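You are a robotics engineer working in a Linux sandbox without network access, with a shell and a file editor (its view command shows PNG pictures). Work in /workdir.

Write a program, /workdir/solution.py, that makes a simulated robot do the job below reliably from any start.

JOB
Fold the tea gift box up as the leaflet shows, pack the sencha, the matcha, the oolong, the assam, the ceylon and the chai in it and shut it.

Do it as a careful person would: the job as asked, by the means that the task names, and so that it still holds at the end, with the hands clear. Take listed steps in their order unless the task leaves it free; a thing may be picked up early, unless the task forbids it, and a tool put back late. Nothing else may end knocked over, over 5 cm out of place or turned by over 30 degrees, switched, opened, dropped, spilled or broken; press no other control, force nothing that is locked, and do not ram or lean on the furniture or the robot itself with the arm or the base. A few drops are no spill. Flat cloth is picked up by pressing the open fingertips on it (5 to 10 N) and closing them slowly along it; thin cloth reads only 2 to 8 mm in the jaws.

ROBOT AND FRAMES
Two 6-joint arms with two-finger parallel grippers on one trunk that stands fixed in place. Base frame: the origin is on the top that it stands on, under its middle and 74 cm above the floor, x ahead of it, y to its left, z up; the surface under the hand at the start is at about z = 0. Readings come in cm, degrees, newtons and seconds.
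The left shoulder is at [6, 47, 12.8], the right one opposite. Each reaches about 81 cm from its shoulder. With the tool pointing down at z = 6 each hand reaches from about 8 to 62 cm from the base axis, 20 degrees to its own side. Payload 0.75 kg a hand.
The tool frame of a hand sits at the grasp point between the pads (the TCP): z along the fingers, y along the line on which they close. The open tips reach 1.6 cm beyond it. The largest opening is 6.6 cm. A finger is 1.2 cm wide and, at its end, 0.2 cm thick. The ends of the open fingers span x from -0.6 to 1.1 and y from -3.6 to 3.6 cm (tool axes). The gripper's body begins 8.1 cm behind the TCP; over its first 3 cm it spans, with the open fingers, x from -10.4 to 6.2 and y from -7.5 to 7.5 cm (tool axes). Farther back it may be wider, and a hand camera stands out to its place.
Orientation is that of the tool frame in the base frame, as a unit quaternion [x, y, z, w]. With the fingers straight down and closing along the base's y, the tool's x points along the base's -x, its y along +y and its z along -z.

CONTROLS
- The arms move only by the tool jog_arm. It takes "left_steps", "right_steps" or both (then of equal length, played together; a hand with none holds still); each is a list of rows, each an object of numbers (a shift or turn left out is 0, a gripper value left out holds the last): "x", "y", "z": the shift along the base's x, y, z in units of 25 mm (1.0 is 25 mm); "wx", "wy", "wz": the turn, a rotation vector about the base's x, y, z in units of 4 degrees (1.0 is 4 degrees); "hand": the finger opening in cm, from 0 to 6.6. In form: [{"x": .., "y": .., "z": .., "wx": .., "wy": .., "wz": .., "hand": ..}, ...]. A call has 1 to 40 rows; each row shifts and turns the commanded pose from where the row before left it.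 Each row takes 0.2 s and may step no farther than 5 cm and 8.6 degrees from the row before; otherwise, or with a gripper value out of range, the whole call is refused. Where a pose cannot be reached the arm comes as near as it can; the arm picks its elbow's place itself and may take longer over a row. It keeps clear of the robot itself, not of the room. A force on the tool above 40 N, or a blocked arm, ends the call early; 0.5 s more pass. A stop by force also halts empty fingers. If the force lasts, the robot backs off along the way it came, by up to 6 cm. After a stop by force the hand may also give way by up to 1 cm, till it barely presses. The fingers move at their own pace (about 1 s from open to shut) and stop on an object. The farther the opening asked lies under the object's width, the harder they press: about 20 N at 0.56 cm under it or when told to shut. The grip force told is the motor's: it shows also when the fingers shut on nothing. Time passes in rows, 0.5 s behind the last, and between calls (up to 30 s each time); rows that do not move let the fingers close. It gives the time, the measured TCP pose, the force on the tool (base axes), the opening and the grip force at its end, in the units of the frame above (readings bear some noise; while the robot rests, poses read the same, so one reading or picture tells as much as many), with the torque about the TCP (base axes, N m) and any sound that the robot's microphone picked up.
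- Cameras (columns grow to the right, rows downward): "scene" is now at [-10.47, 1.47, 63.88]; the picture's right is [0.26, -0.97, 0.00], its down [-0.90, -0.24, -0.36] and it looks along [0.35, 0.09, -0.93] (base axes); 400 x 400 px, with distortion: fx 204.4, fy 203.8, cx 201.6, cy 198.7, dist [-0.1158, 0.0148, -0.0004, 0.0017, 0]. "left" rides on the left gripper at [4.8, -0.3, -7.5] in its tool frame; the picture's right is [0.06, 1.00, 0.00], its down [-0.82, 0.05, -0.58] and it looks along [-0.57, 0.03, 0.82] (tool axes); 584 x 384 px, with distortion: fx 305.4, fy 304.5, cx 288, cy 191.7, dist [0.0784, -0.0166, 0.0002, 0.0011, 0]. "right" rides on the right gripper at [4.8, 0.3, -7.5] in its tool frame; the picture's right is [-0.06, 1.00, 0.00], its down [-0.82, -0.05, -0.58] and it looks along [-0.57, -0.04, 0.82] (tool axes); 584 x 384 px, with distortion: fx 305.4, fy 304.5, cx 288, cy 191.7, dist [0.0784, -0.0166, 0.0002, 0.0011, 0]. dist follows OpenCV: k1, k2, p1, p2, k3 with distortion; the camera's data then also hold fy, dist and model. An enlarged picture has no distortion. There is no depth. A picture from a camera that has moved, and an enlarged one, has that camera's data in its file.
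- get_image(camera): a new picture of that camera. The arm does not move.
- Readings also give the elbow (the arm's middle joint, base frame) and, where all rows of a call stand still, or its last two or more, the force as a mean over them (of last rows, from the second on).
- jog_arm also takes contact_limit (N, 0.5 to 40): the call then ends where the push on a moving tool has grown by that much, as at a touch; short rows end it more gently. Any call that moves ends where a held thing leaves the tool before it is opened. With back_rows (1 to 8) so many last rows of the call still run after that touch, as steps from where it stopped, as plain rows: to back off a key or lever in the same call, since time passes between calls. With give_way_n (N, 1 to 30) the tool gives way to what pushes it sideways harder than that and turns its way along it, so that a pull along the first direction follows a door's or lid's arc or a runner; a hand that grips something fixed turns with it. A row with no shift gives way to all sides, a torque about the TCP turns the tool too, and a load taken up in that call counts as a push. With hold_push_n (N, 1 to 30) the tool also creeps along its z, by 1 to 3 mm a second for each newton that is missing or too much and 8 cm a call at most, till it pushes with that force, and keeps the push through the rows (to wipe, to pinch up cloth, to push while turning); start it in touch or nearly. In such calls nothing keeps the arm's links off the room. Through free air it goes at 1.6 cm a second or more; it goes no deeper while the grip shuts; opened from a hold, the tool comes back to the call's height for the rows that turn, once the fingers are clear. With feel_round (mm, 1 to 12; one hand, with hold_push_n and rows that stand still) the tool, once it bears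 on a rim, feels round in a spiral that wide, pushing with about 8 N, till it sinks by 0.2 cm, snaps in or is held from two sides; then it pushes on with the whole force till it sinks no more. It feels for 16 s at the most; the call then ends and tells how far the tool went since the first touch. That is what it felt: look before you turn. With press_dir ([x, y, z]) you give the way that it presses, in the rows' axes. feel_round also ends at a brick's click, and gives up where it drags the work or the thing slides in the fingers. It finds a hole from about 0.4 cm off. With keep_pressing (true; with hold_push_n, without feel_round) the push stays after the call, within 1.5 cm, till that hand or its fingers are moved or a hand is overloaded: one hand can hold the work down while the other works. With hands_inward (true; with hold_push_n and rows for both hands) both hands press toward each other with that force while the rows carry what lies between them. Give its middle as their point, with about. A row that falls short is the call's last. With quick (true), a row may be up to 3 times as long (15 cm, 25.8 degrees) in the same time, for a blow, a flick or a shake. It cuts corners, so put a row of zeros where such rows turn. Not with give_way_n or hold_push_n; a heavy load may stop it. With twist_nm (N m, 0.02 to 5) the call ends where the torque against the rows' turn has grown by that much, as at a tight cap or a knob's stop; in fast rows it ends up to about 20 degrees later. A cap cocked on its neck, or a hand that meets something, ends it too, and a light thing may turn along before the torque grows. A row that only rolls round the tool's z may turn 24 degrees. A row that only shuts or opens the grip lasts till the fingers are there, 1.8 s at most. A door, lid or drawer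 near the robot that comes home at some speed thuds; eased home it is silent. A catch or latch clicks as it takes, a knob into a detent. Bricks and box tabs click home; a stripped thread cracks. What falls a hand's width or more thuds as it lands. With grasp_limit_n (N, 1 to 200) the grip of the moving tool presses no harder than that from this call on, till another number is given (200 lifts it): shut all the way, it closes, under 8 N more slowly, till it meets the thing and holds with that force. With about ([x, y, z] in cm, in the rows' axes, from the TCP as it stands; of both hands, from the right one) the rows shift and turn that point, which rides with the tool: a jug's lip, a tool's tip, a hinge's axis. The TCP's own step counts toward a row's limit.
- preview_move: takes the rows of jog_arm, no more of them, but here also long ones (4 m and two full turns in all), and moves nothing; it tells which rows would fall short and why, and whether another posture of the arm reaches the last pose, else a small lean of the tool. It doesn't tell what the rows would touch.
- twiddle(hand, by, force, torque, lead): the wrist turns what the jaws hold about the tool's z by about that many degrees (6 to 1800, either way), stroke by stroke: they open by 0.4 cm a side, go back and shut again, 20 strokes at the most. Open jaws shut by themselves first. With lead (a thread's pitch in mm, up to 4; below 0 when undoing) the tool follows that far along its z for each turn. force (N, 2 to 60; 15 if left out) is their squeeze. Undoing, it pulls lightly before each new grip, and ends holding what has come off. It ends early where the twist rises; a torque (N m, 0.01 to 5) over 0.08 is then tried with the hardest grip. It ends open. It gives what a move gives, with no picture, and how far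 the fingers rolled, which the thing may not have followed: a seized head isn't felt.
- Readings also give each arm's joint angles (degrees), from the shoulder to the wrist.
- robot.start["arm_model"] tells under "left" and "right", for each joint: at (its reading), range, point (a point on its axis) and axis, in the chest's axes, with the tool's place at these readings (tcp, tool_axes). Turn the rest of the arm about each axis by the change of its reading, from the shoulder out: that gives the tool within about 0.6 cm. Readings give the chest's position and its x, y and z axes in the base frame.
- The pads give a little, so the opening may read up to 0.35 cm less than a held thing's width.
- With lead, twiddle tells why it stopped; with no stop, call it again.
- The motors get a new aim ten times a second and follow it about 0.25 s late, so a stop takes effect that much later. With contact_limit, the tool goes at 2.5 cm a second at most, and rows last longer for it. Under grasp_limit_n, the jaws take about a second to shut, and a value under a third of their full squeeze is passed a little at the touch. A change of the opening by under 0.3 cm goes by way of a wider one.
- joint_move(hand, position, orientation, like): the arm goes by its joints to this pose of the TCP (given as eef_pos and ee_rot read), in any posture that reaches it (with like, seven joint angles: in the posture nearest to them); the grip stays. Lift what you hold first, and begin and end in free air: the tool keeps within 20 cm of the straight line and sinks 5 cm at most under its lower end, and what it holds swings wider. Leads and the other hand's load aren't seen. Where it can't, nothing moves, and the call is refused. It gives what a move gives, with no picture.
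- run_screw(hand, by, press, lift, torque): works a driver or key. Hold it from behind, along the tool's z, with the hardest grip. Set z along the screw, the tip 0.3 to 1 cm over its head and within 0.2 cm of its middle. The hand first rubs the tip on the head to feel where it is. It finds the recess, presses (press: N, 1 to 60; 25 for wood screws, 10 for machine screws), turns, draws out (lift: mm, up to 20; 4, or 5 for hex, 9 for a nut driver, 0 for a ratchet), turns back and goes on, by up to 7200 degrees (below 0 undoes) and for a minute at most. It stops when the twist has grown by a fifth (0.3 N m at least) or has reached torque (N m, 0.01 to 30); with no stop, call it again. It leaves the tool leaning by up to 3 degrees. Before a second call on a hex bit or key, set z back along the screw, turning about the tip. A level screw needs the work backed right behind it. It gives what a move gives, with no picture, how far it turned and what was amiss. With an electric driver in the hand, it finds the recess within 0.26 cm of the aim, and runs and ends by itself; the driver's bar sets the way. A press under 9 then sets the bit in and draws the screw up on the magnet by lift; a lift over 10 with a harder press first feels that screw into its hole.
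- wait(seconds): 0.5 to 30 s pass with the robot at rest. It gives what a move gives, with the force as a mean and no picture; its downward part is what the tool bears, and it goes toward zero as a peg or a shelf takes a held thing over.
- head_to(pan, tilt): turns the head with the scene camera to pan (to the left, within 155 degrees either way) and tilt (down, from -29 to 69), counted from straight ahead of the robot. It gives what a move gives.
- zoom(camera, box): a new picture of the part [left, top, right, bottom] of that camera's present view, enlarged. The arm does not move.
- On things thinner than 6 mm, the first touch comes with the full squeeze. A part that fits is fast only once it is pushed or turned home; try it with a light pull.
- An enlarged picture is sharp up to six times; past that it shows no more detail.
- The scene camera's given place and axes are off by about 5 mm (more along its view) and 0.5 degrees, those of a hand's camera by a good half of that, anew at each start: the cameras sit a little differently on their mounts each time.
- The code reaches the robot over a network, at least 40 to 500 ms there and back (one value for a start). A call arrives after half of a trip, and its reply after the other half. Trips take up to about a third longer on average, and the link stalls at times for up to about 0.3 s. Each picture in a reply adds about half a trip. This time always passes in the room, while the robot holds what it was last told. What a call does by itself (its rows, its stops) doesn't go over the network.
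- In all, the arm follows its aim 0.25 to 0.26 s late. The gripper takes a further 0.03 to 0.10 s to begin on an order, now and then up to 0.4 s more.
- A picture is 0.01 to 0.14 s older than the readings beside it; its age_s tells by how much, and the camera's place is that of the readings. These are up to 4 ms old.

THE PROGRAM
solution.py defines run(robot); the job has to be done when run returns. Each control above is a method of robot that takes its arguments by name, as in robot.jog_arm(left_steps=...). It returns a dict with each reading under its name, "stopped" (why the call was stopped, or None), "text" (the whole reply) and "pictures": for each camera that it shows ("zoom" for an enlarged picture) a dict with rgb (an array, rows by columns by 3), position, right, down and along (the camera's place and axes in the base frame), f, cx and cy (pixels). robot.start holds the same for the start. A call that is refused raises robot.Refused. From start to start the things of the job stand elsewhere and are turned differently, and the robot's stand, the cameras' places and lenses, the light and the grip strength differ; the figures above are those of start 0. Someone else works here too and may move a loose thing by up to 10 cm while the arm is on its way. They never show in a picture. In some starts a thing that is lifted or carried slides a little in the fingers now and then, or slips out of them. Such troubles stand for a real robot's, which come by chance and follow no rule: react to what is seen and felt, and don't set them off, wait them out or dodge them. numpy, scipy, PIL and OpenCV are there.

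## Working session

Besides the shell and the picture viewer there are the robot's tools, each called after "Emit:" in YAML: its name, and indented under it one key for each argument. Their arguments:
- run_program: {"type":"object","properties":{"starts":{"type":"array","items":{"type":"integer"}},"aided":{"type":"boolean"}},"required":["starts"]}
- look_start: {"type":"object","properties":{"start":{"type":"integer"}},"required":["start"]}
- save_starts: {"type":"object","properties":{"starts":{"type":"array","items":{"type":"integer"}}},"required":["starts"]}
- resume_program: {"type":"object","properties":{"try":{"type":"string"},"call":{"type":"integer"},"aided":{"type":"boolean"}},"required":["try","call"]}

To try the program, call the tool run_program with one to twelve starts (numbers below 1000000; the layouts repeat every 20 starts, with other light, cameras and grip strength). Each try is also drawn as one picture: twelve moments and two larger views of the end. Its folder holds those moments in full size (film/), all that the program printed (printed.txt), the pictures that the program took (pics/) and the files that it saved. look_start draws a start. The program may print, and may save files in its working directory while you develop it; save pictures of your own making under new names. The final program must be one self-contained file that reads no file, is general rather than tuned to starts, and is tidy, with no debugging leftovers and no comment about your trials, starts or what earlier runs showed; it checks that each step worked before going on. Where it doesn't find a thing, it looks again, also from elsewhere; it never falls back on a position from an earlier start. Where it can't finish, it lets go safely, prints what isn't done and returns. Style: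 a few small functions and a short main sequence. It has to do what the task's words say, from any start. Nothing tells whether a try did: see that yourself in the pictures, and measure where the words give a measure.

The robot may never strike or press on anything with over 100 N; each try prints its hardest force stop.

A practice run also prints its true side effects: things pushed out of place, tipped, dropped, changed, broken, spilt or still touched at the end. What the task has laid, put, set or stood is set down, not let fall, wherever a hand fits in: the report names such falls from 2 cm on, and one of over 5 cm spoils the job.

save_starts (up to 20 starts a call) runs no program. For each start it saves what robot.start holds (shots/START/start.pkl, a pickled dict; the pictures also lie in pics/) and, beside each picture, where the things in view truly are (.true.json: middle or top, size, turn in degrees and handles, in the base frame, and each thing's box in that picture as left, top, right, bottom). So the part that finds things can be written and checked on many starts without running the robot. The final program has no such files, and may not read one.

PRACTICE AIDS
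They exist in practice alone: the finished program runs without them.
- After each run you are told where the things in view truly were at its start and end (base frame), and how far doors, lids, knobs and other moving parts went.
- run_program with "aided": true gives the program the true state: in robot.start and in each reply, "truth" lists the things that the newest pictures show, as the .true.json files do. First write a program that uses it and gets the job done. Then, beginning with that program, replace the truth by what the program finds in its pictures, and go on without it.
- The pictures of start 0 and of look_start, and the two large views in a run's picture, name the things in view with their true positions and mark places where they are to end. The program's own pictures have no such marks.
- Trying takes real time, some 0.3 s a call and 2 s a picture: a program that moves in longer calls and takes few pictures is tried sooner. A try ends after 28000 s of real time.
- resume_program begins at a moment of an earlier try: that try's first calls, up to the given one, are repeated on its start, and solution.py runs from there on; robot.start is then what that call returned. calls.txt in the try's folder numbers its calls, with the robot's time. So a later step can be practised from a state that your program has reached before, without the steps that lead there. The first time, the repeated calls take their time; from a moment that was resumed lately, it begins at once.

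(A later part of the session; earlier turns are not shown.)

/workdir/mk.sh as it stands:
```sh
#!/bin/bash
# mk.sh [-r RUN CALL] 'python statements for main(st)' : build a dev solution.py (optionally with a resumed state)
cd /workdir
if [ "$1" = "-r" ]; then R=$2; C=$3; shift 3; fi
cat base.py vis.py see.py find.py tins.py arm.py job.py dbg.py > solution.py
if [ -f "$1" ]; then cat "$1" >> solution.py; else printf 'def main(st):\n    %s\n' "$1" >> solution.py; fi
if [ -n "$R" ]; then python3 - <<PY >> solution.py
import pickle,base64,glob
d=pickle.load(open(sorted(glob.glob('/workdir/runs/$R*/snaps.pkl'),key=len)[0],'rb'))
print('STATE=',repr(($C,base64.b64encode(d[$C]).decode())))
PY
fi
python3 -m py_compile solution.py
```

```bash
cd /workdir && cat job.py main.py
```

```text
# ---------------------------------------------------------------- handling the card

OTHER = {"left": "right", "right": "left"}
FORK = 3.2  # the jaws' opening when one finger goes under the card
ANY = (-90, 180)


def arc(start, end, gap=10):
    return np.linspace(start, end, int(np.ceil(abs(end - start) / gap)) + 1)


def aside(st, hand):
    """The way of a hand to its waiting place, where it hides nothing."""
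    return st.over(hand, st.finger(hand, np.array([24, 5 + 29 * SIDE[hand], 12]), 15, 30))


def park(st):
    st.move({hand: aside(st, hand) for hand in SIDE})


def let_go(st, hand, at=None, back=4.5, opening=2.6):
    at = st.arms[hand].goal if at is None else at
    return [Leg(at, width=opening)] * 3 + [Leg(pose(-back * at[:3, 2]) @ at, step=2)]


def back_off(st, first):
    """Takes the hands off the card, one after the other, wherever they are."""
    for hand in (first, OTHER[first]):
        arm = st.arms[hand]
        try:
            st.move({hand: let_go(st, hand, back=7.5, opening=np.clip(arm.width + 2, FORK, OPEN))})
        except Failure:
            outward = unit(arm.goal[:3, 3] * (1, 1, 0))
            with suppress(Failure):
                st.move({hand: [Leg(pose(4 * outward + 4 * UP) @ arm.goal)]})
    park(st)
    for hand in SIDE:
        st.renew_aim(hand)


def attempt(st, step, hand, panels, mishaps=()):
    """Tries a step and looks how these panels stand then: as meant, or as in one of the mishaps."""
    try:
        step(st, hand)
        st.look(panels, mishaps)
    except Failure:
        back_off(st, hand)
        st.look(panels, mishaps)


def repeat(st, step, hand, wanted, mishaps=()):
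    """Does a step till these panels stand within their wanted angles."""
    for _ in range(3):
        attempt(st, step, hand, wanted, mishaps)
        if all(low <= st.box[panel] <= high for panel, (low, high) in wanted.items()):
            return
    raise Failure(f"the {next(iter(wanted))} panel won't fold")


def hold_down(st, hand, x, y, stance=(25, 35, -12), ways=None, force=20):
    """Pins the card to the table with the shut fingers, while the other hand goes its way.

    The stance (tilt, swing and twist) keeps the hand clear of the other one and of the walls."""
    arm = st.arms[hand]
    down = st.finger(hand, st.spot(hand, x, y, CARD), *stance)
    if arm.push.any() and np.linalg.norm(between(arm.goal, down)[:3]) < 1.5:
        return st.move(ways or {})
    way = st.over(hand, pose(1.2 * UP) @ down, width=0) + [Leg(down, step=0.6), Leg(down, -0.55 * force * UP)]
    st.move({hand: way, **(ways or {})})
    missing = force - arm.force[2]
    if missing > 4:
        st.move({hand: [Leg(down, arm.push - 0.6 * missing * UP)]})


def fork(st, hand, point, tilt=45, swing=32, width=FORK):
    """The pose of a leaning hand with its lower fingertip at the point."""
    return st.finger(hand, point, tilt, swing, offset=np.copysign(width / 2, tilt))


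def behind(at, frame, depth):
    """Sets the shut fingers against the back of a panel whose edge they pass by that depth."""
    hull = [(x + slope * d, y * (0.2 + 0.42 * d), TIP[2] - d)
            for x, slope in ((-0.1, -0.32), (0.88, 0.17)) for y in (1, -1) for d in (0, depth)]
    return pose(-carry(np.linalg.inv(frame) @ at, hull)[:, 2].max() * frame[:3, 2]) @ at


def grip_pose(st, hand, panel, spot, inward, twist=45, **angles):
    """The pose of a hand whose fingers point `inward` over a panel's edge and end at the spot (both in the flat blank).

    Of its two ways round, it is the one nearer to that twist."""
    frame = st.frame(panel, **angles)
    jaws = turn(UP, st.box["yaw"] - SIDE[hand] * twist)[:, 1]
    across = frame[:3, 2] * np.sign(frame[:3, 2] @ jaws)
    return hand_pose(carry(frame, (*spot, CARD / 2)), frame[:3, :3] @ (*inward, 0), across)


def pinch(st, hand, grip, ways=None, opening=3.6):
    way = st.over(hand, pose(-4 * grip[:3, 2]) @ grip, width=opening) + [Leg(grip, step=1.2)]
    st.move({hand: way, **(ways or {})}, free=True)
    st.move({hand: [Leg(grip, width=0)] * 3})


def pinch_side(st, hand, x=0):
    """Takes hold of a standing side from above, while the other hand goes aside."""
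    grip = grip_pose(st, hand, f"{hand} side", (x, SIDE[hand] * 10.5), (-0.1 * x, -SIDE[hand]))
    pinch(st, hand, grip, {OTHER[hand]: aside(st, OTHER[hand])})


def bending(st, hand, panel, stages):
    """The way of a hand that holds a panel and takes it through these stages, each a set of creases' angles."""
    held = np.linalg.inv(st.frame(panel)) @ st.arms[hand].goal
    return [Leg(st.frame(panel, **angles) @ held, step=1) for angles in stages]


def swung(st, hand, point, axis, angle):
    """The way of a hand that swings what it holds about a line, given in the box's axes."""
    line = carry(st.frame(), point), st.frame()[:3, :3] @ axis
    return [Leg(turn_about(*line, a) @ st.arms[hand].goal, step=1.5) for a in arc(0, angle, 6)]


def slip_under(st, hand, under, lift, width=FORK):
    """The other hand lifts the card along the way `lift`, and lowers it again once this finger is under it."""
    other = OTHER[hand]
    before = pose(-4 * under[:3, 2] * (1, 1, 0.4)) @ under
    st.move({other: lift, hand: st.over(hand, before, 7, width)})
    st.settle(hand, 0.25)
    st.move({hand: [Leg(under, step=0.8)]})
    st.move({other: lift[::-1]})


def get_under(st, hand, panel, x, edge):
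    """Slides a finger under a panel that stands off the table, at that point of its edge (in the flat blank)."""
    _, y, z = carry(np.linalg.inv(st.frame()) @ st.frame(panel), (x, SIDE[hand] * edge, 0))
    y, z = abs(y), max(z - 1.1, 0.55)
    outside = fork(st, hand, st.spot(hand, x, y + 1.8, z))
    st.move({hand: st.over(hand, pose(2 * UP) @ outside, 5, FORK) + [Leg(outside, step=1.5)]}, free=True)
    st.settle(hand, 0.2)
    st.move({hand: [Leg(fork(st, hand, st.spot(hand, x, y - 0.4, z)), step=0.7)]})


def folding(st, hand, panel, spot, most, force=0, swing=32, tilts=(45, 25, 20), first=None):
    """The way of a finger that lies at this spot under a panel, folds it that far and then presses with that force.

    With `first` (a spot and a swing) the finger starts elsewhere, and slides to the spot once the panel is up."""
    way, last = [], (*spot, swing)
    for angle in arc(max(12, st.box[panel] - 5), most):
        x, y, swing = (np.interp(angle, (50, 85), ends) for ends in zip(first or last, last))
        frame, tilt = st.frame(panel, **{panel: angle}), np.interp(angle, (45, 100, 160), tilts)
        at = fork(st, hand, carry(frame, (x, SIDE[hand] * y, -0.25)), tilt, swing)
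        way.append(Leg(at, step=0.7, width=FORK))
    return way + [Leg(at, force * frame[:3, 2])]


def crease(st, hand, way):
    """Goes a way that folds a panel, holds it there and draws back; the panel springs back by a good third."""
    at = way[-1].pose
    st.move({hand: way + way[-1:] * 13})
    st.move({hand: [Leg(pose(-at[:3, 2] * (7, 7, 4.8)) @ at, step=1.2)]})


# ---------------------------------------------------------------- the sides and their ears


def learn_from_blank(st):
    """Finds the flat blank, and learns from it how the cameras and the arms truly stand."""
    def hover(x, y, z, *stance):
        st.move({hand: [Leg(st.finger(hand, st.spot(hand, x, y, z), *stance))] for hand in SIDE}, free=True)

    loose, spread = {"x": 0.7, "y": 0.7, "yaw": 2.0}, np.diag([0.01, 0.01, 0.8, 0.01, 0.01, 0.01]) ** 2
    st.box.update(find_blank(st.overview))
    st.scene_shift = np.eye(4)
    if fit_box(st.overview, st.box, loose, spread)[2] < 0.5:
        raise Failure("the flat box isn't seen")
    hover(-3, 18, 14, 10, 15)
    st.box, st.scene_shift, _, _ = fit_box(st.scene_view(box_corners(st.box)), st.box, loose, spread)
    st.flat = st.frame()
    hover(-6, 11, 10, 10, 15, 15)
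    for hand, arm in st.arms.items():
        arm.mount = camera_mount(st.hand_view(hand), arm.mount, arm.width)
        st.calibrate(hand)
    for lookout in ((-4, 11, 6, 15, 40, 75), (-3, 11, 5, 35, 30, 20)):
        hover(*lookout)
        for hand in SIDE:
            st.calibrate(hand)


def pin_floor(st, hand, ways=None):
    hold_down(st, hand, 3.5, 3, (25, 15, 20), ways, 27)


def beside_ear(st, hand):
    return fork(st, hand, st.spot(hand, 11.8, 13.8, 1.5), swing=45)


def lift_ear(st, hand):
    """Bends a back ear off the table by the friction of a fingertip that pushes on its edge."""
    s, side, ear = SIDE[hand], f"{hand} side", f"{hand} back ear"
    edge, out = np.array([10.5, s * 11.86, 0]), unit([1, s * 1.85, 0])

    def at(point):
        return st.finger(hand, point, 20, 28.4, offset=OPEN / 2)

    floor = st.frame()
    pin_floor(st, OTHER[hand], {hand: st.over(hand, at(carry(floor, edge + 0.5 * out + UP)), width=OPEN)})
    st.calibrate(hand)
    st.move({hand: [Leg(at(carry(floor, edge + 0.45 * out - 0.1 * UP)), step=0.3)]})
    edge[2] = np.clip(st.arms[hand].tip(s * OPEN / 2)[2] - 0.07, -0.1, 0.3)  # just on the table: pressed on it, it jams
    st.move({hand: [*(Leg(at(carry(floor, edge + 0.45 * out + z * UP)), step=0.3) for z in (0.6, 0.05)),
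                    Leg(at(carry(floor, edge - 0.1 * out)), -floor[:3, :3] @ out * 8, 0.3)]})
    touch = carry(np.linalg.inv(floor), st.arms[hand].tip(s * OPEN / 2))
    frames = [st.frame(ear, **{side: a, ear: b}) for a, b in ((0, 0), (6, 16), (7, 30), (7, 42))]
    force = 23 if st.box[ear] < 3 else 12
    st.move({hand: [Leg(at(carry(f, touch + 0.2 * UP) - 0.2 * UP), -force * f[:3, :3] @ out, 0.25) for f in frames]})
    st.move({hand: [Leg(pose(floor[:3, :3] @ out * 1.5) @ st.arms[hand].goal, step=0.5),
                    Leg(beside_ear(st, hand), width=FORK)]}, free=True)
    st.box[ear] = 15


def wedge_side(st, hand):
    """Slides a fingertip under a raised ear to the side's corner, and bends the side up from there."""
    if st.box[f"{hand} back ear"] < 6:
        repeat(st, lift_ear, hand, {f"{hand} back ear": (6, 60)})
    pin_floor(st, OTHER[hand], {hand: st.over(hand, beside_ear(st, hand), width=FORK)})
    st.calibrate(hand)
    path = ((10.9, 12.9, 0.1), (9.4, 11.6, 0.05), (5.8, 11.5, 0.1))
    st.move({hand: [Leg(fork(st, hand, st.spot(hand, *point), swing=45), step=0.5) for point in path]})
    crease(st, hand, folding(st, hand, f"{hand} side", (1.5, 11.45), 95, first=(5.3, 11.45, 45)))
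    st.box[f"{hand} side"] = 45


def straighten_ear(st, hand):
    ear, side = f"{hand} back ear", f"{hand} side"
    pin_floor(st, OTHER[hand])
    pinch(st, hand, grip_pose(st, hand, ear, (9.2, SIDE[hand] * 10.7), (0, -SIDE[hand]), 0))
    way = bending(st, hand, ear, [{side: a, ear: b} for a, b in ((70, 5), (86, 0), *[(86, -22)] * 4, (70, 0))])
    st.move({hand: way + let_go(st, hand, way[-1].pose)})
    st.box[ear] = 0


def fold_side(st, hand):
    """Gets a finger under a side that is off the table, and presses it over on the floor."""
    side = f"{hand} side"
    pin_floor(st, OTHER[hand])
    st.look([side])
    get_under(st, hand, side, 1, 12.5)
    crease(st, hand, folding(st, hand, side, (1, 11.55), 151, 6))
    st.move({hand: aside(st, hand)})
    st.box.update({side: 82, f"{hand} front ear": -7, f"{hand} back ear": -7})


def shift_box(st, hand, back):
    """Slides the box, by the side that the hand holds, clear of the trunk and that far back from the leaflet."""
    def drawn_back(frame):
        flap = carry(np.linalg.inv(st.flat) @ frame, [(27, 6, 0), (27, -6, 0)])[:, 0].max()
        return pose((27 - back - flap, 0, 0)) @ frame

    y, yaw = 16.2, -15
    held = np.linalg.inv(st.frame()) @ st.arms[hand].goal
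    frames = [drawn_back(st.frame(y=st.box["y"] + t * (y - st.box["y"]), yaw=st.box["yaw"] + t * (yaw - st.box["yaw"])))
              for t in (0, 0.5, 1)]
    st.move({hand: [Leg(frame @ held, step=1.2) for frame in frames]})
    st.box.update(x=frames[-1][0, 3], y=y, yaw=yaw)


def seesaw(st, hand):
    """Pins a flat side to the table while the other hand swings the floor up, so that it stands up a little after."""
    other = OTHER[hand]
    pinch_side(st, other)
    shift_box(st, other, 1.7)
    st.look()
    hold_down(st, hand, 0, 9.8, (37, 35, -12))
    way = swung(st, other, (0, SIDE[hand] * 8.15, CARD / 2), (SIDE[other], 0, 0), 46)
    st.move({other: way + way[-1:] * 6})
    st.move({hand: [Leg(pose(UP * 1.2) @ st.arms[hand].goal),
                    Leg(fork(st, hand, st.spot(hand, 4.5, 15, 3.5)), width=FORK)]})
    st.move({other: way[::-1]})
    st.box[f"{hand} side"] = 19
    st.look([f"{hand} side"])
    shift_box(st, other, 1.4)
    st.move({other: let_go(st, other)})


def fold_front_ear(st, hand):
    """Pinches a front ear from above and twists it in, well past the square."""
    ear, side = f"{hand} front ear", f"{hand} side"
    hold_down(st, OTHER[hand], 14, 5.2)
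    st.look([side, ear])
    st.move({hand: st.over(hand, st.finger(hand, st.spot(hand, -8, 8.3, 7.5), 10, 90, 179))}, free=True)
    st.box[side] = min(st.box[side] + 8, 88)
    pinch(st, hand, grip_pose(st, hand, ear, (-9.2, SIDE[hand] * 10.7), (-0.17, -SIDE[hand]), 180 - st.box[ear]))
    angles = *arc(st.box[ear], 150, 14), *[150] * 8, *arc(150, 92, 14)
    way = bending(st, hand, ear, [{side: 88, ear: angle} for angle in angles])
    st.move({hand: way + let_go(st, hand, way[-1].pose)})
    st.move({hand: aside(st, hand)})
    st.box.update({side: 80, ear: 83})


def sweep_back_ear(st, hand):
    """Pushes a back ear round till it lies against its side; it springs back to the square."""
    ear = f"{hand} back ear"
    frames = [st.frame(ear, **{ear: angle}) for angle in arc(-50, 176, 12)]
    way = [Leg(behind(st.finger(hand, carry(f, (9.4, SIDE[hand] * 10.6, 0)), 12, 30), f, 1.8), step=0.9)
           for f in frames]
    hold_down(st, OTHER[hand], -3, 2.6, (24, 15, 10), {hand: st.over(hand, pose(3 * UP) @ way[0].pose, width=0)})
    st.settle(hand, 0.2)
    st.move({hand: way + way[-1:] * 8 + way[:-5:-1] + [Leg(pose(4.5 * UP) @ way[-4].pose, step=1.5)]})
    park(st)
    st.box[ear] = 94


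# ---------------------------------------------------------------- the front wall


def raise_front(st, hand):
    """Raises the front wall, and creases the rim above it by a twist of the pinched inner wall."""
    other = OTHER[hand]
    pinch_side(st, other)
    lift = [Leg(pose(st.frame()[:3, :3] @ (0, SIDE[hand] * z ** 2 / 30, z)) @ st.arms[other].goal, step=1.2)
            for z in (0, 1.2, 2.4, 3.6)]
    slip_under(st, hand, fork(st, hand, st.spot(hand, -15.2, 1.5, 0.4), -45, 90), lift)
    st.move({other: let_go(st, other)})
    hold_down(st, other, 8.5, 4)
    way = []
    for angle in arc(10, 90):
        spot = np.interp(angle, (60, 90), (-14.8, -13)), SIDE[hand] * 0.8, -0.1
        point = carry(st.frame("front", front=angle), spot)
        way.append(Leg(fork(st, hand, point, np.interp(angle, (45, 90), (-45, -8)), 90), step=0.8))
    st.move({hand: way})
    grips = [pose(slack * UP) @ grip_pose(st, hand, "rim", (-11.25, SIDE[hand] * 0.8), (1, 0), 90, front=a, rim=b)
< truncated lines 332-527 >
...* UP) @ way[-1].pose, 10, 5.9) + way[-1:]
    st.move({hand: way + [on_lid(st, hand, 58, LID_REAR, (6.6, 3.2), 5.9)]})
    if PEEKS: st.scene_view(box_corners(st.box|{"back":90,"lid":0})); trace(st, 'astride')
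    if np.linalg.norm(arm.tip() - carry(arm.goal, TIP)) > 2.0:
        raise Failure("the lid catches on a wall")
    st.move({other: [Leg(pose(-6.5 * st.arms[other].goal[:3, 2]) @ st.arms[other].goal, step=1.5)]})


def tuck_flap(st, hand):
    """Squeezes the flap under the lid and leads its edge in; where that lands on the front wall, it squeezes more."""
    arm = st.arms[hand]
    st.move({hand: st.over(hand, over_flap(st, hand, 48, 60, 6).pose, 13.7, 6)}, free=True)
    st.settle(hand, 0.2)
    st.move({hand: [over_flap(st, hand, lid, 60, 6) for lid in (56, 65)]})
    if PEEKS: st.scene_view(box_corners(st.box|{"back":90,"lid":0})); trace(st, 'before flap')
    wide, narrow = (over_flap(st, hand, 65, angle).width for angle in (50, 130))
    st.move({hand: [over_flap(st, hand, 65, np.interp(width, (narrow, wide), (130, 50)), width)
                    for width in np.linspace(5.6, narrow, 8)]}, free=True)
    for give in (0.2, 0.45, 0.45):
        st.box["x"] += give
        squeezed = over_flap(st, hand, 65, 130, narrow)
        st.move({hand: [squeezed]}, free=True)
        st.settle(hand, 0.2)
        if PEEKS: st.scene_view(box_corners(st.box|{"back":90,"lid":0})); trace(st, 'squeezed')
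        st.move({hand: [over_flap(st, hand, 73, 130, narrow), on_lid(st, hand, 78, LID_FRONT, (-5.0, 5.3), narrow)]})
        if PEEKS: st.scene_view(box_corners(st.box|{"back":90,"lid":0})); trace(st, 'lowered')
        if arm.tip()[2] - carry(arm.goal, TIP)[2] < 0.6:
            return
        st.move({hand: [squeezed]})
    raise Failure("the flap lands on the front wall")


def shut_lid(st, hand):
    """While the other hand backs the box, this one tucks the flap in and presses the lid home."""
    other = OTHER[hand]
    back_the_box(st, other)
    tuck_flap(st, hand)
    way = [on_lid(st, hand, lid, LID_FRONT, (-8, z), width)
           for lid, z, width in ((82, 4.3, st.arms[hand].width), (83, 5.2, 3.5), (84, 5.5, 4.3), (85, 5.5, 5.2))]
    home = on_lid(st, hand, 91.5, LID_FRONT, (-8, 4.7), 5.2, (0, 0, -3))
    st.move({hand: way + [home._replace(step=0.3)] * 14}, most=25)
    if PEEKS: st.scene_view(box_corners(st.box|{"back":90,"lid":0})); trace(st, 'pressed')
    st.move({other: [Leg(pose(4 * UP + st.frame()[:3, 0]) @ st.arms[other].goal, step=1)]})
    st.move({hand: [Leg(pose(4 * UP) @ home.pose, step=0.7)]})
    park(st)
    st.box.update(back=88, lid=93, flap=85)


def lid_from_the_side(st, hand):
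    """The lid's angle as seen from beside the box, where a gap under it would show."""
    st.move({hand: st.over(hand, st.finger(hand, st.spot(hand, 0, 15.5, 4), 30, 0, 90), 8, OPEN)}, free=True)
    _, _, seen = fit_folds(st.hand_view(hand), {**st.box, "back": 88, "lid": 92}, ["lid"])
    park(st)
    if PEEKS: log("   side look", seen["lid"])
    return seen["lid"]


def press_lid(st, hand):
    down = st.finger(hand, st.spot(hand, -3.3, 0, 4.5), 15, 35)
    st.move({hand: st.over(hand, pose(3 * UP) @ down, 9, 0)}, free=True)
    st.move({hand: [Leg(down, -4 * UP, 0.3)] * 16 + [Leg(pose(4 * UP) @ down, step=0.7)]}, most=25)
    park(st)


# ---------------------------------------------------------------- packing

PLACES = [(x, y) for y in (4.35, 0, -4.35) for x in (-2.05, 2.4)]
WALLS = [(x, y, 0) for x in np.linspace(-6, 6.3, 13) for y in (8.15, -8.15)] + [
    (x, y, 0) for x in (-6, 6.3) for y in np.linspace(-8, 8, 17)]


def survey(st):
    """Looks where the box and the tins are; for a tin that doesn't show, it looks with the hands' cameras too."""
    park(st)
    st.look(["back"])
    middle, reach = np.array([15, 8, 0]), 32
    view = st.scene_view(middle + reach * np.array([[-0.6, -1, 0], [-0.6, 1, 0], [0.6, -1, 0], [0.6, 1, 0]]))
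    tins = name_tins(find_discs(view, middle, reach)[:14], LID_TINTS)
    for hand, x, y in (("left", 15, 29), ("right", 14, -15), ("left", 11, 12)):
        missing = [name for name in LID_TINTS if name not in tins]
        if missing:
            st.move({hand: st.over(hand, st.finger(hand, np.array([x, y, 14]), 0, 0, 0), width=OPEN)}, free=True)
            discs = find_discs(st.hand_view(hand), (x + 9, y), 16)
            tins |= name_tins([disc for disc in discs if room(disc[1][None], tins.values()) > 1], missing)
            park(st)
    return tins


def unpacked(st, tins):
    """The tins that aren't seen to stand in the box, clear of where the lid's wings and flap come down."""
    spots = {name: carry(np.linalg.inv(st.frame()), foot) for name, foot in tins.items()}
    packed = [name for name, (x, y, _) in spots.items() if -3.2 < x < 3.7 and abs(y) < 5.05]
    return [name for name in LID_TINTS if name not in packed]


def room(points, others):
    """How far each point is from the nearest of the other tins."""
    gaps = [np.linalg.norm(points[:, :2] - foot[:2], axis=1) - TIN_WIDTH / 2 for foot in others]
    return np.min([np.full(len(points), 9.0), *gaps], 0)


def off_walls(st, points):
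    return np.linalg.norm(points[:, None, :2] - carry(st.frame(), WALLS)[:, :2], axis=2).min(1)


def free_place(st, hand, others):
    """Where the next tin is to stand, and the hand's stance that keeps its fingers off the loose back ears.

    It is the free place nearest to the hand's side, or a little off that if neighbours crowd it."""
    places = np.array([(x, SIDE[hand] * y, CARD) for x, y in PLACES])
    place = places[np.argmax(np.minimum(room(carry(st.frame(), places), others), 1))]
    shifts = np.array([(x, y, 0) for x in np.linspace(-0.6, 0.6, 7) for y in np.linspace(-0.6, 0.6, 7)])
    spots = carry(st.frame(), np.clip(place + shifts, (-2.3, -4.5, 0), (2.7, 4.5, 1)))
    merit = np.minimum(room(spots, others), 2.5) - 0.3 * np.linalg.norm(shifts, axis=1)
    return spots[merit.argmax()], (135 if place[0] > 0 and SIDE[hand] * place[1] > 0 else 45, 0)


def open_spot(st, hand, foot, others):
    """A free spot on the table near a tin, far enough from the arm's foot and from the trunk for an upright hand."""
    shifts = np.array([(x, y, 0) for x in range(11) for y in range(-10, 11)])
    spots = foot + shifts
    off_arm, off_mast = (np.linalg.norm(spots[:, :2] - middle, axis=1) for middle in (st.arms[hand].points[0, :2], 0))
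    clear = np.min([room(spots, others), off_walls(st, spots) - 3, off_arm - 15, off_mast - 10], 0)
    return spots[(np.minimum(clear, 3) - 0.1 * np.linalg.norm(shifts, axis=1)).argmax()]


def over_tin(st, hand, foot, stance):
    """The hand's pose at a tin that stands on that point. The stance is its twist and its tilt about the jaws' line."""
    twist, tilt = stance
    return st.finger(hand, foot + 0.65 * UP, tilt, twist + 90, twist)


def roomy_grip(st, hand, foot, others):
    """The stance and the opening that keep the fingers best clear of the tin's neighbours and of the walls.

    The hand tilts only where it can't reach the tin upright."""
    def merit(choice):
        twist, opening = choice
        corners = [(x, s * (opening / 2 + 0.6), 0) for x in (-0.5, 1.1) for s in (1, -1)]
        fingers = carry(over_tin(st, hand, foot, (twist, 0)), corners)
        gap = min(*room(fingers, others), *off_walls(st, fingers) - 0.9, (opening - TIN_WIDTH) / 2)
        return gap - abs(twist - 45) / 1000

    def in_reach(stance, opening, margin):
        shifts = [(0, 0, 6), *margin * np.array([(1, 1, 0), (-1, 1, 0), (-1, -1, 0), (1, -1, 0)])]
        return st.can_reach(hand, [pose(shift) @ over_tin(st, hand, foot, stance) for shift in shifts], opening)

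    choices = [max(((twist, opening) for opening in (4.6, 5.1, 5.6)), key=merit) for twist in range(-30, 121, 15)]
    leeways = (0, 1.2), (0, 0.5), (27, 0.5), (-35, 0.5), (27, 0.2), (27, 0), (-35, 0)
    for (tilt, margin), (twist, opening) in product(leeways, sorted(choices, key=merit, reverse=True)):
        if in_reach((twist, tilt), opening, margin):
            return (twist, tilt), opening
    raise Failure("the tin is out of reach")


def off_trunk(at):
    """A pose moved ahead to where the hand can turn freely."""
    return pose((max(0, 11 - at[0, 3]), 0, 0)) @ at


def holds_tin(arm):
    return abs(arm.width + 0.15 - TIN_WIDTH) < 0.45


def pick_tin(st, hand, foot, others):
    """Takes hold of the tin that the hand's camera finds near that point. Gives where it stood, and the stance."""
    stance, opening = roomy_grip(st, hand, foot, others)
    grip = over_tin(st, hand, foot, stance)
    way = st.over(hand, off_trunk(pose(7 * UP) @ grip), 8, opening) + [Leg(pose(z * UP) @ grip) for z in (7, 3)]
    st.move({hand: way}, free=True)
    near = [seen for roundness, seen, _ in find_discs(st.hand_view(hand), foot, 5, foot[2] + TIN_HEIGHT)
            if roundness > 0.35 and np.linalg.norm(seen - foot) < 1.8]
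    if not near:
        raise Failure("the tin is gone")
    grip = over_tin(st, hand, near[0], stance)
    st.move({hand: [Leg(grip, step=1.2)]}, free=True)
    st.move({hand: [Leg(grip, width=0)] * 3})
    if not holds_tin(st.arms[hand]):
        raise Failure("the tin isn't in the jaws")
    return near[0], stance


def set_tin_down(st, hand, place, stance):
    """Carries the tin over the wall and lowers it; where it meets a neighbour, it tries a little beside."""
    arm = st.arms[hand]
    lifted = pose((6.3 - arm.tip()[2] + 0.65) * UP) @ arm.goal
    st.move({hand: [Leg(lifted, step=2), Leg(off_trunk(lifted))]}, free=True, laden=True)
    st.move({hand: st.over(hand, pose(6 * UP) @ over_tin(st, hand, place, stance), 0)}, free=True, laden=True)
    for shift in ((0, 0, 0), (0, 0.5, 0), (0, -0.5, 0), (0.5, 0, 0), (-0.5, 0, 0)):
        down = over_tin(st, hand, place + shift, stance)
        st.move({hand: [Leg(pose(2.7 * UP) @ down, step=1.2)]}, free=True, laden=True)
        st.settle(hand, 0.2)
        st.move({hand: [Leg(pose(0.6 * UP) @ down, step=1), Leg(down, -3 * UP, 0.3)]}, laden=True)
        if arm.tool[2, 3] - down[2, 3] < 1.15:
            return st.move({hand: let_go(st, hand, back=6, opening=TIN_WIDTH + 0.6)})
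        st.move({hand: [Leg(pose(2.7 * UP) @ arm.goal, step=1.2)]}, laden=True)
    raise Failure("the tin finds no room")


def give_tin_up(st, hand, origin, stance):
    """Stands a held tin back where it was, or failing that lowers it where it is till it bears."""
    arm = st.arms[hand]
    with suppress(Failure):
        return set_tin_down(st, hand, origin, stance)
    st.move({hand: [Leg(pose((0.65 - arm.tip()[2]) * UP) @ arm.goal, step=0.5)]}, laden=True, most=12)


def move_tin(st, foot, others):
    """Takes a tin into the box, or failing that back to where it stood. Tells whether it was set down in the box.

    A tilted hand doesn't fit into the box, so it only sets its tin out in the open."""
    hand = "left" if foot[1] > 3 else "right"
    with suppress(Failure):
        origin, stance = pick_tin(st, hand, foot, others)
        upright = not stance[1]
        target = free_place(st, hand, others) if upright else (open_spot(st, hand, foot, others), stance)
        with suppress(Failure):
            set_tin_down(st, hand, *target)
            return upright
        if holds_tin(st.arms[hand]):
            give_tin_up(st, hand, origin, stance)
    back_off(st, hand)
    return False


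def pack_tin(st, name, tins):
    """Packs a tin, and takes it up again where it isn't set down well. Gives where the tins are after that."""
    for _ in range(5):
        set_down = name in tins and move_tin(st, tins[name], [foot for other, foot in tins.items() if other != name])
        tins = survey(st)
        if set_down and name not in unpacked(st, tins):
            break
    return tins


# ---------------------------------------------------------------- the job


def get_ready(st):
    """Where the blank doesn't show well, the hands go aside and the head looks from elsewhere."""
    for pan in (10, 40, -20):
        with suppress(Failure):
            return learn_from_blank(st)
        park(st)
        st.robot.head_to(pan=pan, tilt=62)
        st.overview = View(st.robot.get_image(camera="scene")["pictures"]["scene"])
    learn_from_blank(st)


def fold_sides(st):
    ears = {hand: {f"{hand} front ear": ANY, f"{hand} back ear": ANY} for hand in SIDE}
    repeat(st, wedge_side, "left", {"left side": (20, 100), "left back ear": ANY})
    repeat(st, straighten_ear, "left", {"left back ear": (-25, 10), "left side": ANY})
    repeat(st, fold_side, "left", {"left side": (72, 110), **ears["left"]})
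    repeat(st, seesaw, "right", {"right side": (12, 100)})
    repeat(st, fold_side, "right", {"right side": (72, 110), **ears["right"]})


def fold_front(st):
    for hand in ("right", "left"):
        repeat(st, fold_front_ear, hand, {f"{hand} front ear": (70, 110), f"{hand} side": ANY})
    repeat(st, raise_front, "left", {"front": (25, 95), "rim": ANY})
    repeat(st, roll_front, "left", {"front": (80, 100)},
           [{"front": 45, "rim": 45, "inner": inner} for inner in (0, 45, 90)])


def fold_back(st):
    for hand in ("right", "left"):
        repeat(st, sweep_back_ear, hand, {f"{hand} back ear": (85, 115)})
    repeat(st, raise_back, "right", {"back": (18, 90), "lid": ANY})
    repeat(st, fold_flap, "left", {"flap": (50, 95), "back": ANY})
    for hand in ("right", "left"):
        repeat(st, fold_wing, hand, {f"{hand} wing": (85, 110), "back": ANY})
    if np.hypot(st.box["x"] - PACKING["x"], st.box["y"] - PACKING["y"]) > 1.2:
        attempt(st, put_back, "left", ["back"])


def pack_tins(st):
    tins = survey(st)
    for name in list(LID_TINTS) * 3:
        if name in unpacked(st, tins):
            tins = pack_tin(st, name, tins)
    if unpacked(st, tins):
        raise Failure(f"the {' and the '.join(unpacked(st, tins))} can't be packed")


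def shut_box(st):
    mishaps = [{"back": back, "lid": lid, "flap": flap}
               for back, lid, flap in ((88, 93, 85), (86, 78, 89), (84, 48, 65), (45, 48, 65), (15, 0, 65))]
    for _ in range(5):
        attempt(st, press_lid if st.box["lid"] > 84 else shut_lid, "left", ["lid", "back"], mishaps)
        if st.box["lid"] > 70:
            st.box["lid"] = lid_from_the_side(st, "left")
        if st.box["lid"] > 91.5:
            return
    raise Failure("the lid won't stay down")


STAGES = {"finding the box": get_ready, "folding its sides": fold_sides, "folding its front": fold_front,
          "folding its back and lid": fold_back, "packing the tins": pack_tins, "shutting the lid": shut_box}


def run(robot):
    st = Station(robot)
    todo = list(STAGES)
    try:
        while todo:
            STAGES[todo[0]](st)
            todo.pop(0)
        print("The box is folded, packed and shut.")
    except (Failure, robot.Refused) as trouble:
        with suppress(Failure, robot.Refused):
            back_off(st, "left")
        print(f"Stopped: {trouble}. Not done: {', '.join(todo)}.")
```

```bash
cd /workdir && cat dbg.py | head -120 && ./mk.sh e2.py && cp solution.py old/dev_v090.py && tail -5 solution.py
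```

```text
def draw(view,state,shift=np.eye(4),col=(255,0,0),im=None,k=1):
    if im is None: im=cv2.resize((255*(view.rgb/255.)**.7).astype(np.uint8),None,fx=k,fy=k,interpolation=cv2.INTER_CUBIC)
    place=shift@view.place
    at,n=edge_pixels(view,state,place,*visible_edges(state,place[:3,3]))
    for p in at: cv2.circle(im,tuple(np.rint((p+.5)*k-.5).astype(int)),1 if k>1 else 0,col,-1)
    return im
def true_state(truth,state=None):
    s=dict(state or {n:0. for n in NAMES[1:]})
    M={'front wall':'front','wall top':'rim','inner wall':'inner','back wall':'back','lid flap':'flap','left lid wing':'left wing','right lid wing':'right wing'}
    for t in truth or []:
        if t['name']=='tea gift box': s.update(x=t['centre'][0],y=t['centre'][1],yaw=t['yaw']+90)
        elif 'now' in t: n=t['name'][13:]; s[M.get(n,n)]=t['now']
    return s
import pickle
np.set_printoptions(precision=2,suppress=True,linewidth=200)
def fm(v,n=2): return ','.join(f'{x:.{n}f}' for x in v)
def log(*a):
    with open('log.txt','a') as f: print(*a,file=f)
SHORT={'left side':'LS','right side':'RS','left front ear':'LFE','right front ear':'RFE','left back ear':'LBE','right back ear':'RBE','left wing':'LW','right wing':'RW'}
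def brief(s,old=None): return ' '.join(f'{SHORT.get(k,k)}={v:.1f}' if k in('x','y') else f'{SHORT.get(k,k)}={v:.0f}' for k,v in s.items() if abs(v-(old or {}).get(k,0))>(.12 if k in('x','y') else 1.4 if k!='yaw' else .6))
class Spy:
    """wraps robot: counts calls, keeps truth"""
    def __init__(s,robot): s.robot=robot; s.start=robot.start; s.n=0; s.Refused=robot.Refused; s.true=true_state(robot.start.get('truth')); s.last=robot.start; s.seen={}; s.told={}; s.views=[]; s.things={}
    def __getattr__(s,name):
        def call(**kw):
            s.n+=1; r=getattr(s.robot,name)(**kw)
            if name=='preview_move': return r
            s.last={**s.last,**r}
            s.true=true_state(r.get('truth'),s.true); s.seen={k:v for k,v in true_state(r.get('truth'),{'_':0}).items() if k!='_'}
            s.things.update({t['name']:t for t in r.get('truth') or []})
            extra=[l for l in r['text'].split('\n') if l and not l.startswith(('time_s','left','right','chest','head','stopped','stops so','taken')) and 'times; it has' not in l]
            if 'short' in r['text'] or 'near' in r['text']: log('  TEXT',[l for l in r['text'].split('\n') if 'short' in l or 'near' in l])
            pass
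            if r.get('stopped'): log('  STOP',r['stopped'][:150])
            if extra and name not in('zoom',): log('  ',str(extra)[:200])
            return r
        return call
    def news(s):
        t=brief(s.seen,s.told); 
        for k in s.seen:
            if brief({k:s.seen[k]},s.told): s.told[k]=s.seen[k]
        return t
def trace(st,label='',hands=('left','right')):
    F=np.linalg.inv(st.frame()) if 'x' in st.box else np.eye(4); out=[]
    for h in hands:
        a=st.arms[h]; out.append(f"{h[0]} {fm(carry(F,a.tip()),1)} e {fm(F[:3,:3]@(a.tip()-carry(a.goal,TIP)),1)} F {fm(F[:3,:3]@a.force,0)}"+(f" w{a.width:.1f}" if .05<a.width<6.5 else ''))
    log(f"#{st.robot.n} {st.robot.last.get('time_s',0):.0f}s {label}",' | '.join(out),'|',st.robot.news())
SNAPS={}
def snap(st):
    SNAPS[st.robot.n]=pickle.dumps(({k:v for k,v in st.__dict__.items() if k not in('robot','arms','overview') and not callable(v)},{h:a.__dict__ for h,a in st.arms.items()},st.robot.true,{k:v for k,v in st.overview.__dict__.items() if k in('place','lens','dist')}))
TRUST=False
PEEKS=True
FINE=0
PEEK=None
def fine(n,p=None):
    global FINE,PEEK; FINE=n; PEEK=p
def peek(st,p):
    if isinstance(p,str): return st.hand_view(p)
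    st.scene_view(carry(st.frame(),np.array(p[:3])+p[3]*np.array([[1,1,0],[-1,-1,0],[1,-1,0],[-1,1,0]])))
def begin(robot):
    robot=Spy(robot)
    if STATE is None or robot.start['time_s']<5:
        st=Station(robot)
    else:
        import base64
        d,arms,true,ov=pickle.loads(base64.b64decode(STATE[1])); robot.n=STATE[0]; robot.true=true
        st=Station.__new__(Station); st.clicks=0; st.__dict__.update(d); st.robot=robot; st.arms={}
        st.overview=View.__new__(View); st.overview.__dict__.update(ov,light=np.zeros((400,400)))
        for h,a in arms.items(): st.arms[h]=Arm.__new__(Arm); st.arms[h].__dict__.update(a)
    mv,cal,look,sv,hv=st.move,st.calibrate,st.look,st.scene_view,st.hand_view
    def move(ways,*a,**k):
        if FINE and len(ways)==1 and len(list(ways.values())[0])>1 and 'FAKE' not in globals():
            (h,way),=ways.items(); groups=[]
            for leg in way:
                if groups and leg is groups[-1][-1]: groups[-1].append(leg)
                else: groups.append([leg])
            groups=[sum(groups[i:i+FINE],[]) for i in range(0,len(groups),FINE)]
            for g in groups:
                try: r=mv({h:g},*a,**(k if g is groups[-1] else {x:v for x,v in k.items() if x!='free'}))
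                finally:
                    if PEEK: peek(st,PEEK)
                    trace(st,'.'); snap(st)
                if r: break
            return r
        try: return mv(ways,*a,**k)
        finally: trace(st,'',list(ways)); snap(st)
    def calibrate(h):
        t=st.arms[h].tool; cal(h); log(f'#{robot.n} cal {h}','shift',fm(between(t,st.arms[h].tool),1),'stray',fm(st.arms[h].stray,1)); snap(st)
    def truth():
        t=dict(robot.true)
        if hasattr(st,'offset'):
            for k,d in st.offset.items(): t[k]+=d
        return t
    def keep(v,kind):
        if robot.true.get('x') and not hasattr(st,'offset') and not np.allclose(st.scene_shift,np.eye(4)): st.offset={k:st.box[k]-robot.true[k] for k in('x','y','yaw')}
        robot.views.append(dict(n=robot.n,kind=kind,rgb=v.rgb,place=v.place,lens=v.lens,dist=v.dist,box=dict(st.box),true=truth(),seen=list(robot.seen),things=dict(robot.things),tools={h:(a.tool,a.width) for h,a in st.arms.items()})); return v
    def look2(*a,**k):
        before=dict(st.box); look(*a,**k); r=0; t=truth(); asked=list(a[0]) if a else []
        if 'x' in t and 'FAKE' not in globals():
            robot.views[-1].update(asked=asked,fit=dict(st.box))
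            off={k:st.box[k]-t[k] for k in robot.seen}
            bad=max(abs(off.get('x',0)),abs(off.get('y',0)),abs(off.get('yaw',0))/5.5,*[abs(off.get(k,0))/20 for k in asked])>.45
            log(f'#{robot.n} look{" BAD" if bad else ""}',robot.news(),'| off',brief({k:v for k,v in off.items() if k in asked+['x','y','yaw']}),'| unseen',brief({k:st.box[k] for k in asked if k not in robot.seen}))
            if TRUST: st.box.update({k:t[k] for k in robot.seen if bad or k not in('x','y','yaw')})
        else: log(f'#{robot.n} look',r,brief(st.box))
        snap(st); return r
    st.move,st.calibrate,st.look=move,calibrate,look2
    st.scene_view=lambda p:keep(sv(p),'scene'); st.hand_view=lambda h:keep(hv(h),h)
    return st
def logged(f):
    def g(st,*a):
        tag=f.__name__+' '+' '.join(x for x in a if isinstance(x,str)); log(f'== {tag} #{st.robot.n}')
        try: return f(st,*a)
        except Failure as e: log(f'!! {tag}: {e}'); raise
    g.__name__=f.__name__; return g
for _n in 'lift_ear wedge_side straighten_ear fold_side seesaw fold_front_ear sweep_back_ear raise_front roll_front lock_front raise_back fold_flap fold_wing put_back shut_lid lid_from_the_side press_lid pack_tin pick_tin set_tin_down back_off'.split(): globals()[_n]=logged(globals()[_n])
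_survey=survey
def survey(st):
    tins=_survey(st)
    if 'FAKE' in globals(): return fake.survey(st)
    except Failure as e: log('FAILURE',e)
    finally: pickle.dump(SNAPS,open('snaps.pkl','wb')); pickle.dump(st.robot.views,open('views.pkl','wb'))
STATE=None
def main(st):
    get_ready(st); fold_sides(st); fold_front(st); fold_back(st); pack_tins(st); shut_box(st)
```

```bash
cd /workdir && sed -n 330,530p job.py
```

```text
    st.move({hand: way})
    grips = [pose(slack * UP) @ grip_pose(st, hand, "rim", (-11.25, SIDE[hand] * 0.8), (1, 0), 90, front=a, rim=b)
             for a, b, slack in ((88, 0, 0), (92, 28, 0.1), (75, 40, 0.3), (55, 56, 0.3), (30, 82, 0.3), (45, 50, 0.3))]
    st.move({hand: [Leg(pose(st.frame()[:3, 0] * 1.2) @ grips[0], step=0.8), Leg(grips[0], step=0.4, width=0),
                    *[Leg(grips[0])] * 3]})
    way = [Leg(grip, step=0.6) for grip in grips]
    st.move({hand: way[:-1] + way[-2:-1] * 8 + way[-1:] + let_go(st, hand, grips[-1], 7.5)})
    st.move({hand: aside(st, hand)})
    st.box.update(front=43, rim=37)


def across_wall(st, hand, x, z, tilt, lean=20, offset=0.0):
    """The pose of a hand whose jaws lie across the front wall; it leans along the wall toward its own side."""
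    tip = st.spot(hand, x, 4.4, z)
    return turn_about(tip, st.frame()[:3, 0], -SIDE[hand] * lean) @ st.finger(hand, tip, tilt, 90, offset=offset)


def astride(st, hand, front, roll, height=None):
    """The hand with one fingertip on the inner wall as it rolls over, the other at that height on the front wall."""
    frame = np.linalg.inv(st.frame()) @ st.frame("inner", front=front, rim=min(roll, 96), inner=max(roll - 96, 0))
    inner = carry(frame, (-15.35, 0, -0.1))
    outer = inner - (3.4, 0, 2.8) if height is None else np.array([-6.8, 0, height])
    (x, _, z), (dx, _, dz) = outer, inner - outer
    width = np.hypot(dx, dz)
    at = across_wall(st, hand, x, z, -np.degrees(np.arctan2(dz, dx)), np.interp(roll, (80, 150), (0, 20)), -width / 2)
    return Leg(at, -UP * 4 * np.sin(np.radians(roll)), 0.5, width - 0.4 * roll / 180 * (height is not None))


def roll_front(st, hand):
    """One finger rolls the inner wall over the ears while the other backs the front wall; the jaws close on both."""
    arm, other = st.arms[hand], OTHER[hand]
    st.clicks = 0
    pinch_side(st, other, 3.5)
    st.move({other: bending(st, other, f"{other} side", [{f"{other} side": 90}])})
    st.box[f"{other} side"] = 90
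    st.look(["front", "rim"])
    front, roll = st.box["front"], st.box["rim"] + st.box["inner"]
    start = astride(st, hand, front - 10, roll - 15)
    heights = {75: 4.0, 90: 3.7, 105: 3.3, 120: 2.8, 135: 2.3, 150: 1.9}
    stages = [(front, roll), (65, max(roll, 48)), (85, max(roll, 55))]
    stages += [(90, angle, height) for angle, height in heights.items() if angle > roll]
    st.move({hand: st.over(hand, start.pose, 9, start.width) + [astride(st, hand, *stage) for stage in stages]})
    for rock in (7, 12, 16):
        z = carry(np.linalg.inv(st.frame()), arm.tip())[2] + 0.1
        way = [Leg(across_wall(st, hand, x, z, tilt), step=0.3, width=0)
               for x, tilt in ((-5.8, 10), (-6.1, 2), (-6.3, -rock), (-6.3, -rock), (-6.3, 0))]
        st.move({hand: way + way[-1:] * 2})  # rocking lifts the tabs over the floor
        if arm.width < 1.15:
            return lock_front(st, hand)
        st.move({hand: [Leg(arm.goal, width=2.8)] * 2 + [astride(st, hand, 90, 150, 2.0)]})
    raise Failure("the inner wall doesn't come down")


def lock_front(st, hand):
    """The other hand presses on the rim while this one loosens and renews its grip, till the tabs click home."""
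    shut, other = st.arms[hand].goal, OTHER[hand]
    st.box.update({name: 90 for name in NAMES if name.endswith(("side", "front ear", "front", "rim", "inner"))})
    st.move({other: let_go(st, other)})
    st.move({other: aside(st, other)})
    for force in (16, 20, 24):
        if st.clicks < 2:
            st.look()
            press = st.finger(other, st.spot(hand, -6.2, -4.5, 4.7), 35, 38)
            st.move({other: st.over(other, pose(1.8 * UP) @ press, 8, 0)}, free=True)
            st.settle(other)
            st.move({other: [Leg(press, -force * UP, 0.5)]})
            st.move({hand: [Leg(shut, width=1.3)] * 4 + [Leg(shut, width=0)] * 4})
            st.move({other: [Leg(pose(4 * UP) @ press)]})
            st.move({other: aside(st, other)})
    if not st.clicks:
        raise Failure("the tabs don't click home")
    st.move({hand: let_go(st, hand)})
    st.move({hand: aside(st, hand)})


# ---------------------------------------------------------------- the back wall and the lid

PACKING = {"x": 13.7, "y": 10.2, "yaw": -5}  # where both hands reach the box's lid, and neither meets the trunk
LID_FRONT, LID_REAR = (20.7, -0.5), (15.9, -1.5)  # where the hands touch the lid: in line, so that the box doesn't turn


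def pushing_lid(st, hand, y, stages):
    """The way of a hand that pushes the lid from behind, that far from its middle; a stage is two creases' angles."""
    way = []
    for back, lid in stages:
        frame = st.frame("lid", back=back, lid=lid)
        spot = carry(frame, (np.interp(lid, (0, 45), (17.5, 19.5)), SIDE[hand] * y, 0))
        at = st.finger(hand, spot, np.interp(back + lid, (70, 160), (50, 25)), 22)
        way.append(Leg(behind(at, frame, 2.4), frame[:3, 2] * np.interp(back, (20, 90), (0, 2)), 1.2))
    return way


def slide_home(st, hand):
    """Slides the box that the hand holds to its place for packing, and lets go."""
    way = bending(st, hand, "floor", [PACKING])
    st.move({hand: way + let_go(st, hand, way[-1].pose)})
    park(st)
    st.box.update(PACKING)


def put_back(st, hand):
    pinch_side(st, hand)
    slide_home(st, hand)


def raise_back(st, hand):
    """Tips the box to get under the lid, raises the back wall by it, and slides the box to where both hands reach."""
    other = OTHER[hand]
    grip = grip_pose(st, other, f"{other} front ear", (-9.6, SIDE[other] * 10.8), (-0.36, -SIDE[other]), 90)
    pinch(st, other, grip, {hand: aside(st, hand)})
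    way = pushing_lid(st, hand, 9.6, [(back, 0) for back in arc(18, 98)])
    slip_under(st, hand, way[0].pose, swung(st, other, (-6.8, 0, 0), (0, -1, 0), 15), 0)
    st.move({hand: way + way[-1:] * 8 + way[:0:-1] + [Leg(pose(st.frame()[:3, 1] * 5 * SIDE[hand]) @ way[1].pose)]})
    slide_home(st, other)
    st.box["back"] = 37


def fold_flap(st, hand):
    """Twists the flap up while laying the lid down, and presses it over.

    It is left short of the square, so that it wedges the lid shut."""
    back, spot = st.box["back"], (25.3, SIDE[hand] * 4)
    steep = max(st.box["flap"], 65 - back)  # a flatter hand would lean on the leaflet
    grips = [grip_pose(st, hand, "flap", spot, (-1, -SIDE[hand] * 0.4), 90, back=b, lid=0, flap=flap)
             for b, flap in np.linspace((back, steep), (0, 100), 8)]
    face = st.frame("lid")[:3, 2]
    gap = face @ (carry(st.frame("flap"), (*spot, 0)) - carry(grips[0], TIP))
    hold_down(st, OTHER[hand], 1, 2.6)
    pinch(st, hand, pose(gap * face) @ grips[0], opening=4.8)
    st.move({hand: [Leg(grip, step=1) for grip in grips[1:]]})
    st.box.update(back=0, lid=0, flap=100)
    hold_down(st, OTHER[hand], 12.6, 6.2, (35, 15, 0))
    crease(st, hand, folding(st, hand, "flap", (26, 4), 148, 0, 90, (5, 5, 20)))
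    park(st)
    st.box.update(back=14, flap=68)


def fold_wing(st, hand):
    """A finger goes under the wing; the other hand pins the lid, and the wing is pressed over on it."""
    arm, wing, inward = st.arms[hand], f"{hand} wing", -SIDE[hand] * st.frame()[:3, 1]
    flat = st.box[wing] < 25
    if flat:
        outside, under = (fork(st, hand, st.spot(hand, 16.8, y, 0.5), width=4.2) for y in (12.8, 9.9))
        st.move({hand: st.over(hand, outside, width=4.2)}, free=True)
        st.settle(hand, 0.2)
        st.move({hand: [Leg(under, step=0.8)]})
    hold_down(st, OTHER[hand], 13, 3.3, (27, 5, 28))
    st.box.update({"back": 0, wing: max(st.box[wing], 25)})
    if not flat:
        get_under(st, hand, wing, 16.8, 11.3)
    way = folding(st, hand, wing, (16.8, 10.35), 174, 5, first=(16.8, 9.9, 32))
    st.move({hand: way[:-8]})
    lag = inward @ (carry(arm.goal, TIP) - arm.tip())  # a finger that trails would press down on the crease itself
    leads = np.linspace(1, 0.3, 9) * np.clip(1.5 * (lag - 0.3), 0, 1.5)
    crease(st, hand, [leg._replace(pose=pose(lead * inward) @ leg.pose) for leg, lead in zip(way[-9:], leads)])
    park(st)
    st.box.update({"back": 14, wing: 89})


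def on_lid(st, hand, lid, spot, toward, width=None, push=(0, 0, 0)):
    """A hand that leans to its own side, one fingertip on the lid and the other at or toward a box's point (x, z)."""
    s, floor = SIDE[hand], st.frame()[:3, :3]
    tip = carry(st.frame("lid", back=90, lid=lid), (*spot, -0.15))
    span = carry(st.frame(), (toward[0], spot[1], toward[1])) - tip
    width, sense = width or np.linalg.norm(span), np.sign(span @ floor[:, 0])
    jaws = sense * unit(span)
    at = hand_pose(tip, np.cross(floor[:, 1], jaws) - 0.4 * s * floor[:, 1], s * jaws, -sense * s * width / 2)
    return Leg(at, floor @ push, 0.7, width)


def over_flap(st, hand, lid, flap, width=None):
    """A hand astride the lid's front edge, with its outer fingertip on the flap."""
    frame = np.linalg.inv(st.frame()) @ st.frame("flap", back=90, lid=lid, flap=flap)
    return on_lid(st, hand, lid, LID_FRONT, carry(frame, (25.8, 0, 0))[::2], width)


def bring_lid_over(st, hand):
    """Pushes the lid over till its wings are in, while the other hand pins the front wall."""
    other = OTHER[hand]
    stages = [(back, 0) for back in arc(26, 90)] + [(90, lid) for lid in arc(0, 56)]
    beside, under = (pushing_lid(st, hand, y, [(17, 0)])[0] for y in (10, 6.8))
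    pin = st.finger(other, st.spot(other, -5.8, 3.5, 5.13), 42, -80, 10)
    st.move({other: st.over(other, pose(1.2 * UP) @ pin, width=0),
             hand: st.over(hand, beside.pose, width=0)}, free=True)
    st.settle(hand, 0.25)
    st.settle(other)
    st.move({other: [Leg(pin, step=0.6), Leg(pin, -12 * UP)]})
    st.move({hand: [under] + pushing_lid(st, hand, 6, stages)})


def back_the_box(st, hand):
    """Goes astride the lid's hinge, with one fingertip on the lid and the other behind the back wall."""
    arm, other = st.arms[hand], OTHER[hand]
    way = [on_lid(st, hand, 56, LID_REAR, (8.1, 5.4), width) for width in np.linspace(0.1, 5.9, 9)]
    if st.box["back"] < 75 or st.box["lid"] < 40:
        bring_lid_over(st, hand)
    else:
        way = st.over(hand, pose(2 * UP) @ way[-1].pose, 10, 5.9) + way[-1:]
    st.move({hand: way + [on_lid(st, hand, 58, LID_REAR, (6.6, 3.2), 5.9)]})
    if PEEKS: st.scene_view(box_corners(st.box|{"back":90,"lid":0})); trace(st, 'astride')
    if np.linalg.norm(arm.tip() - carry(arm.goal, TIP)) > 2.0:
```

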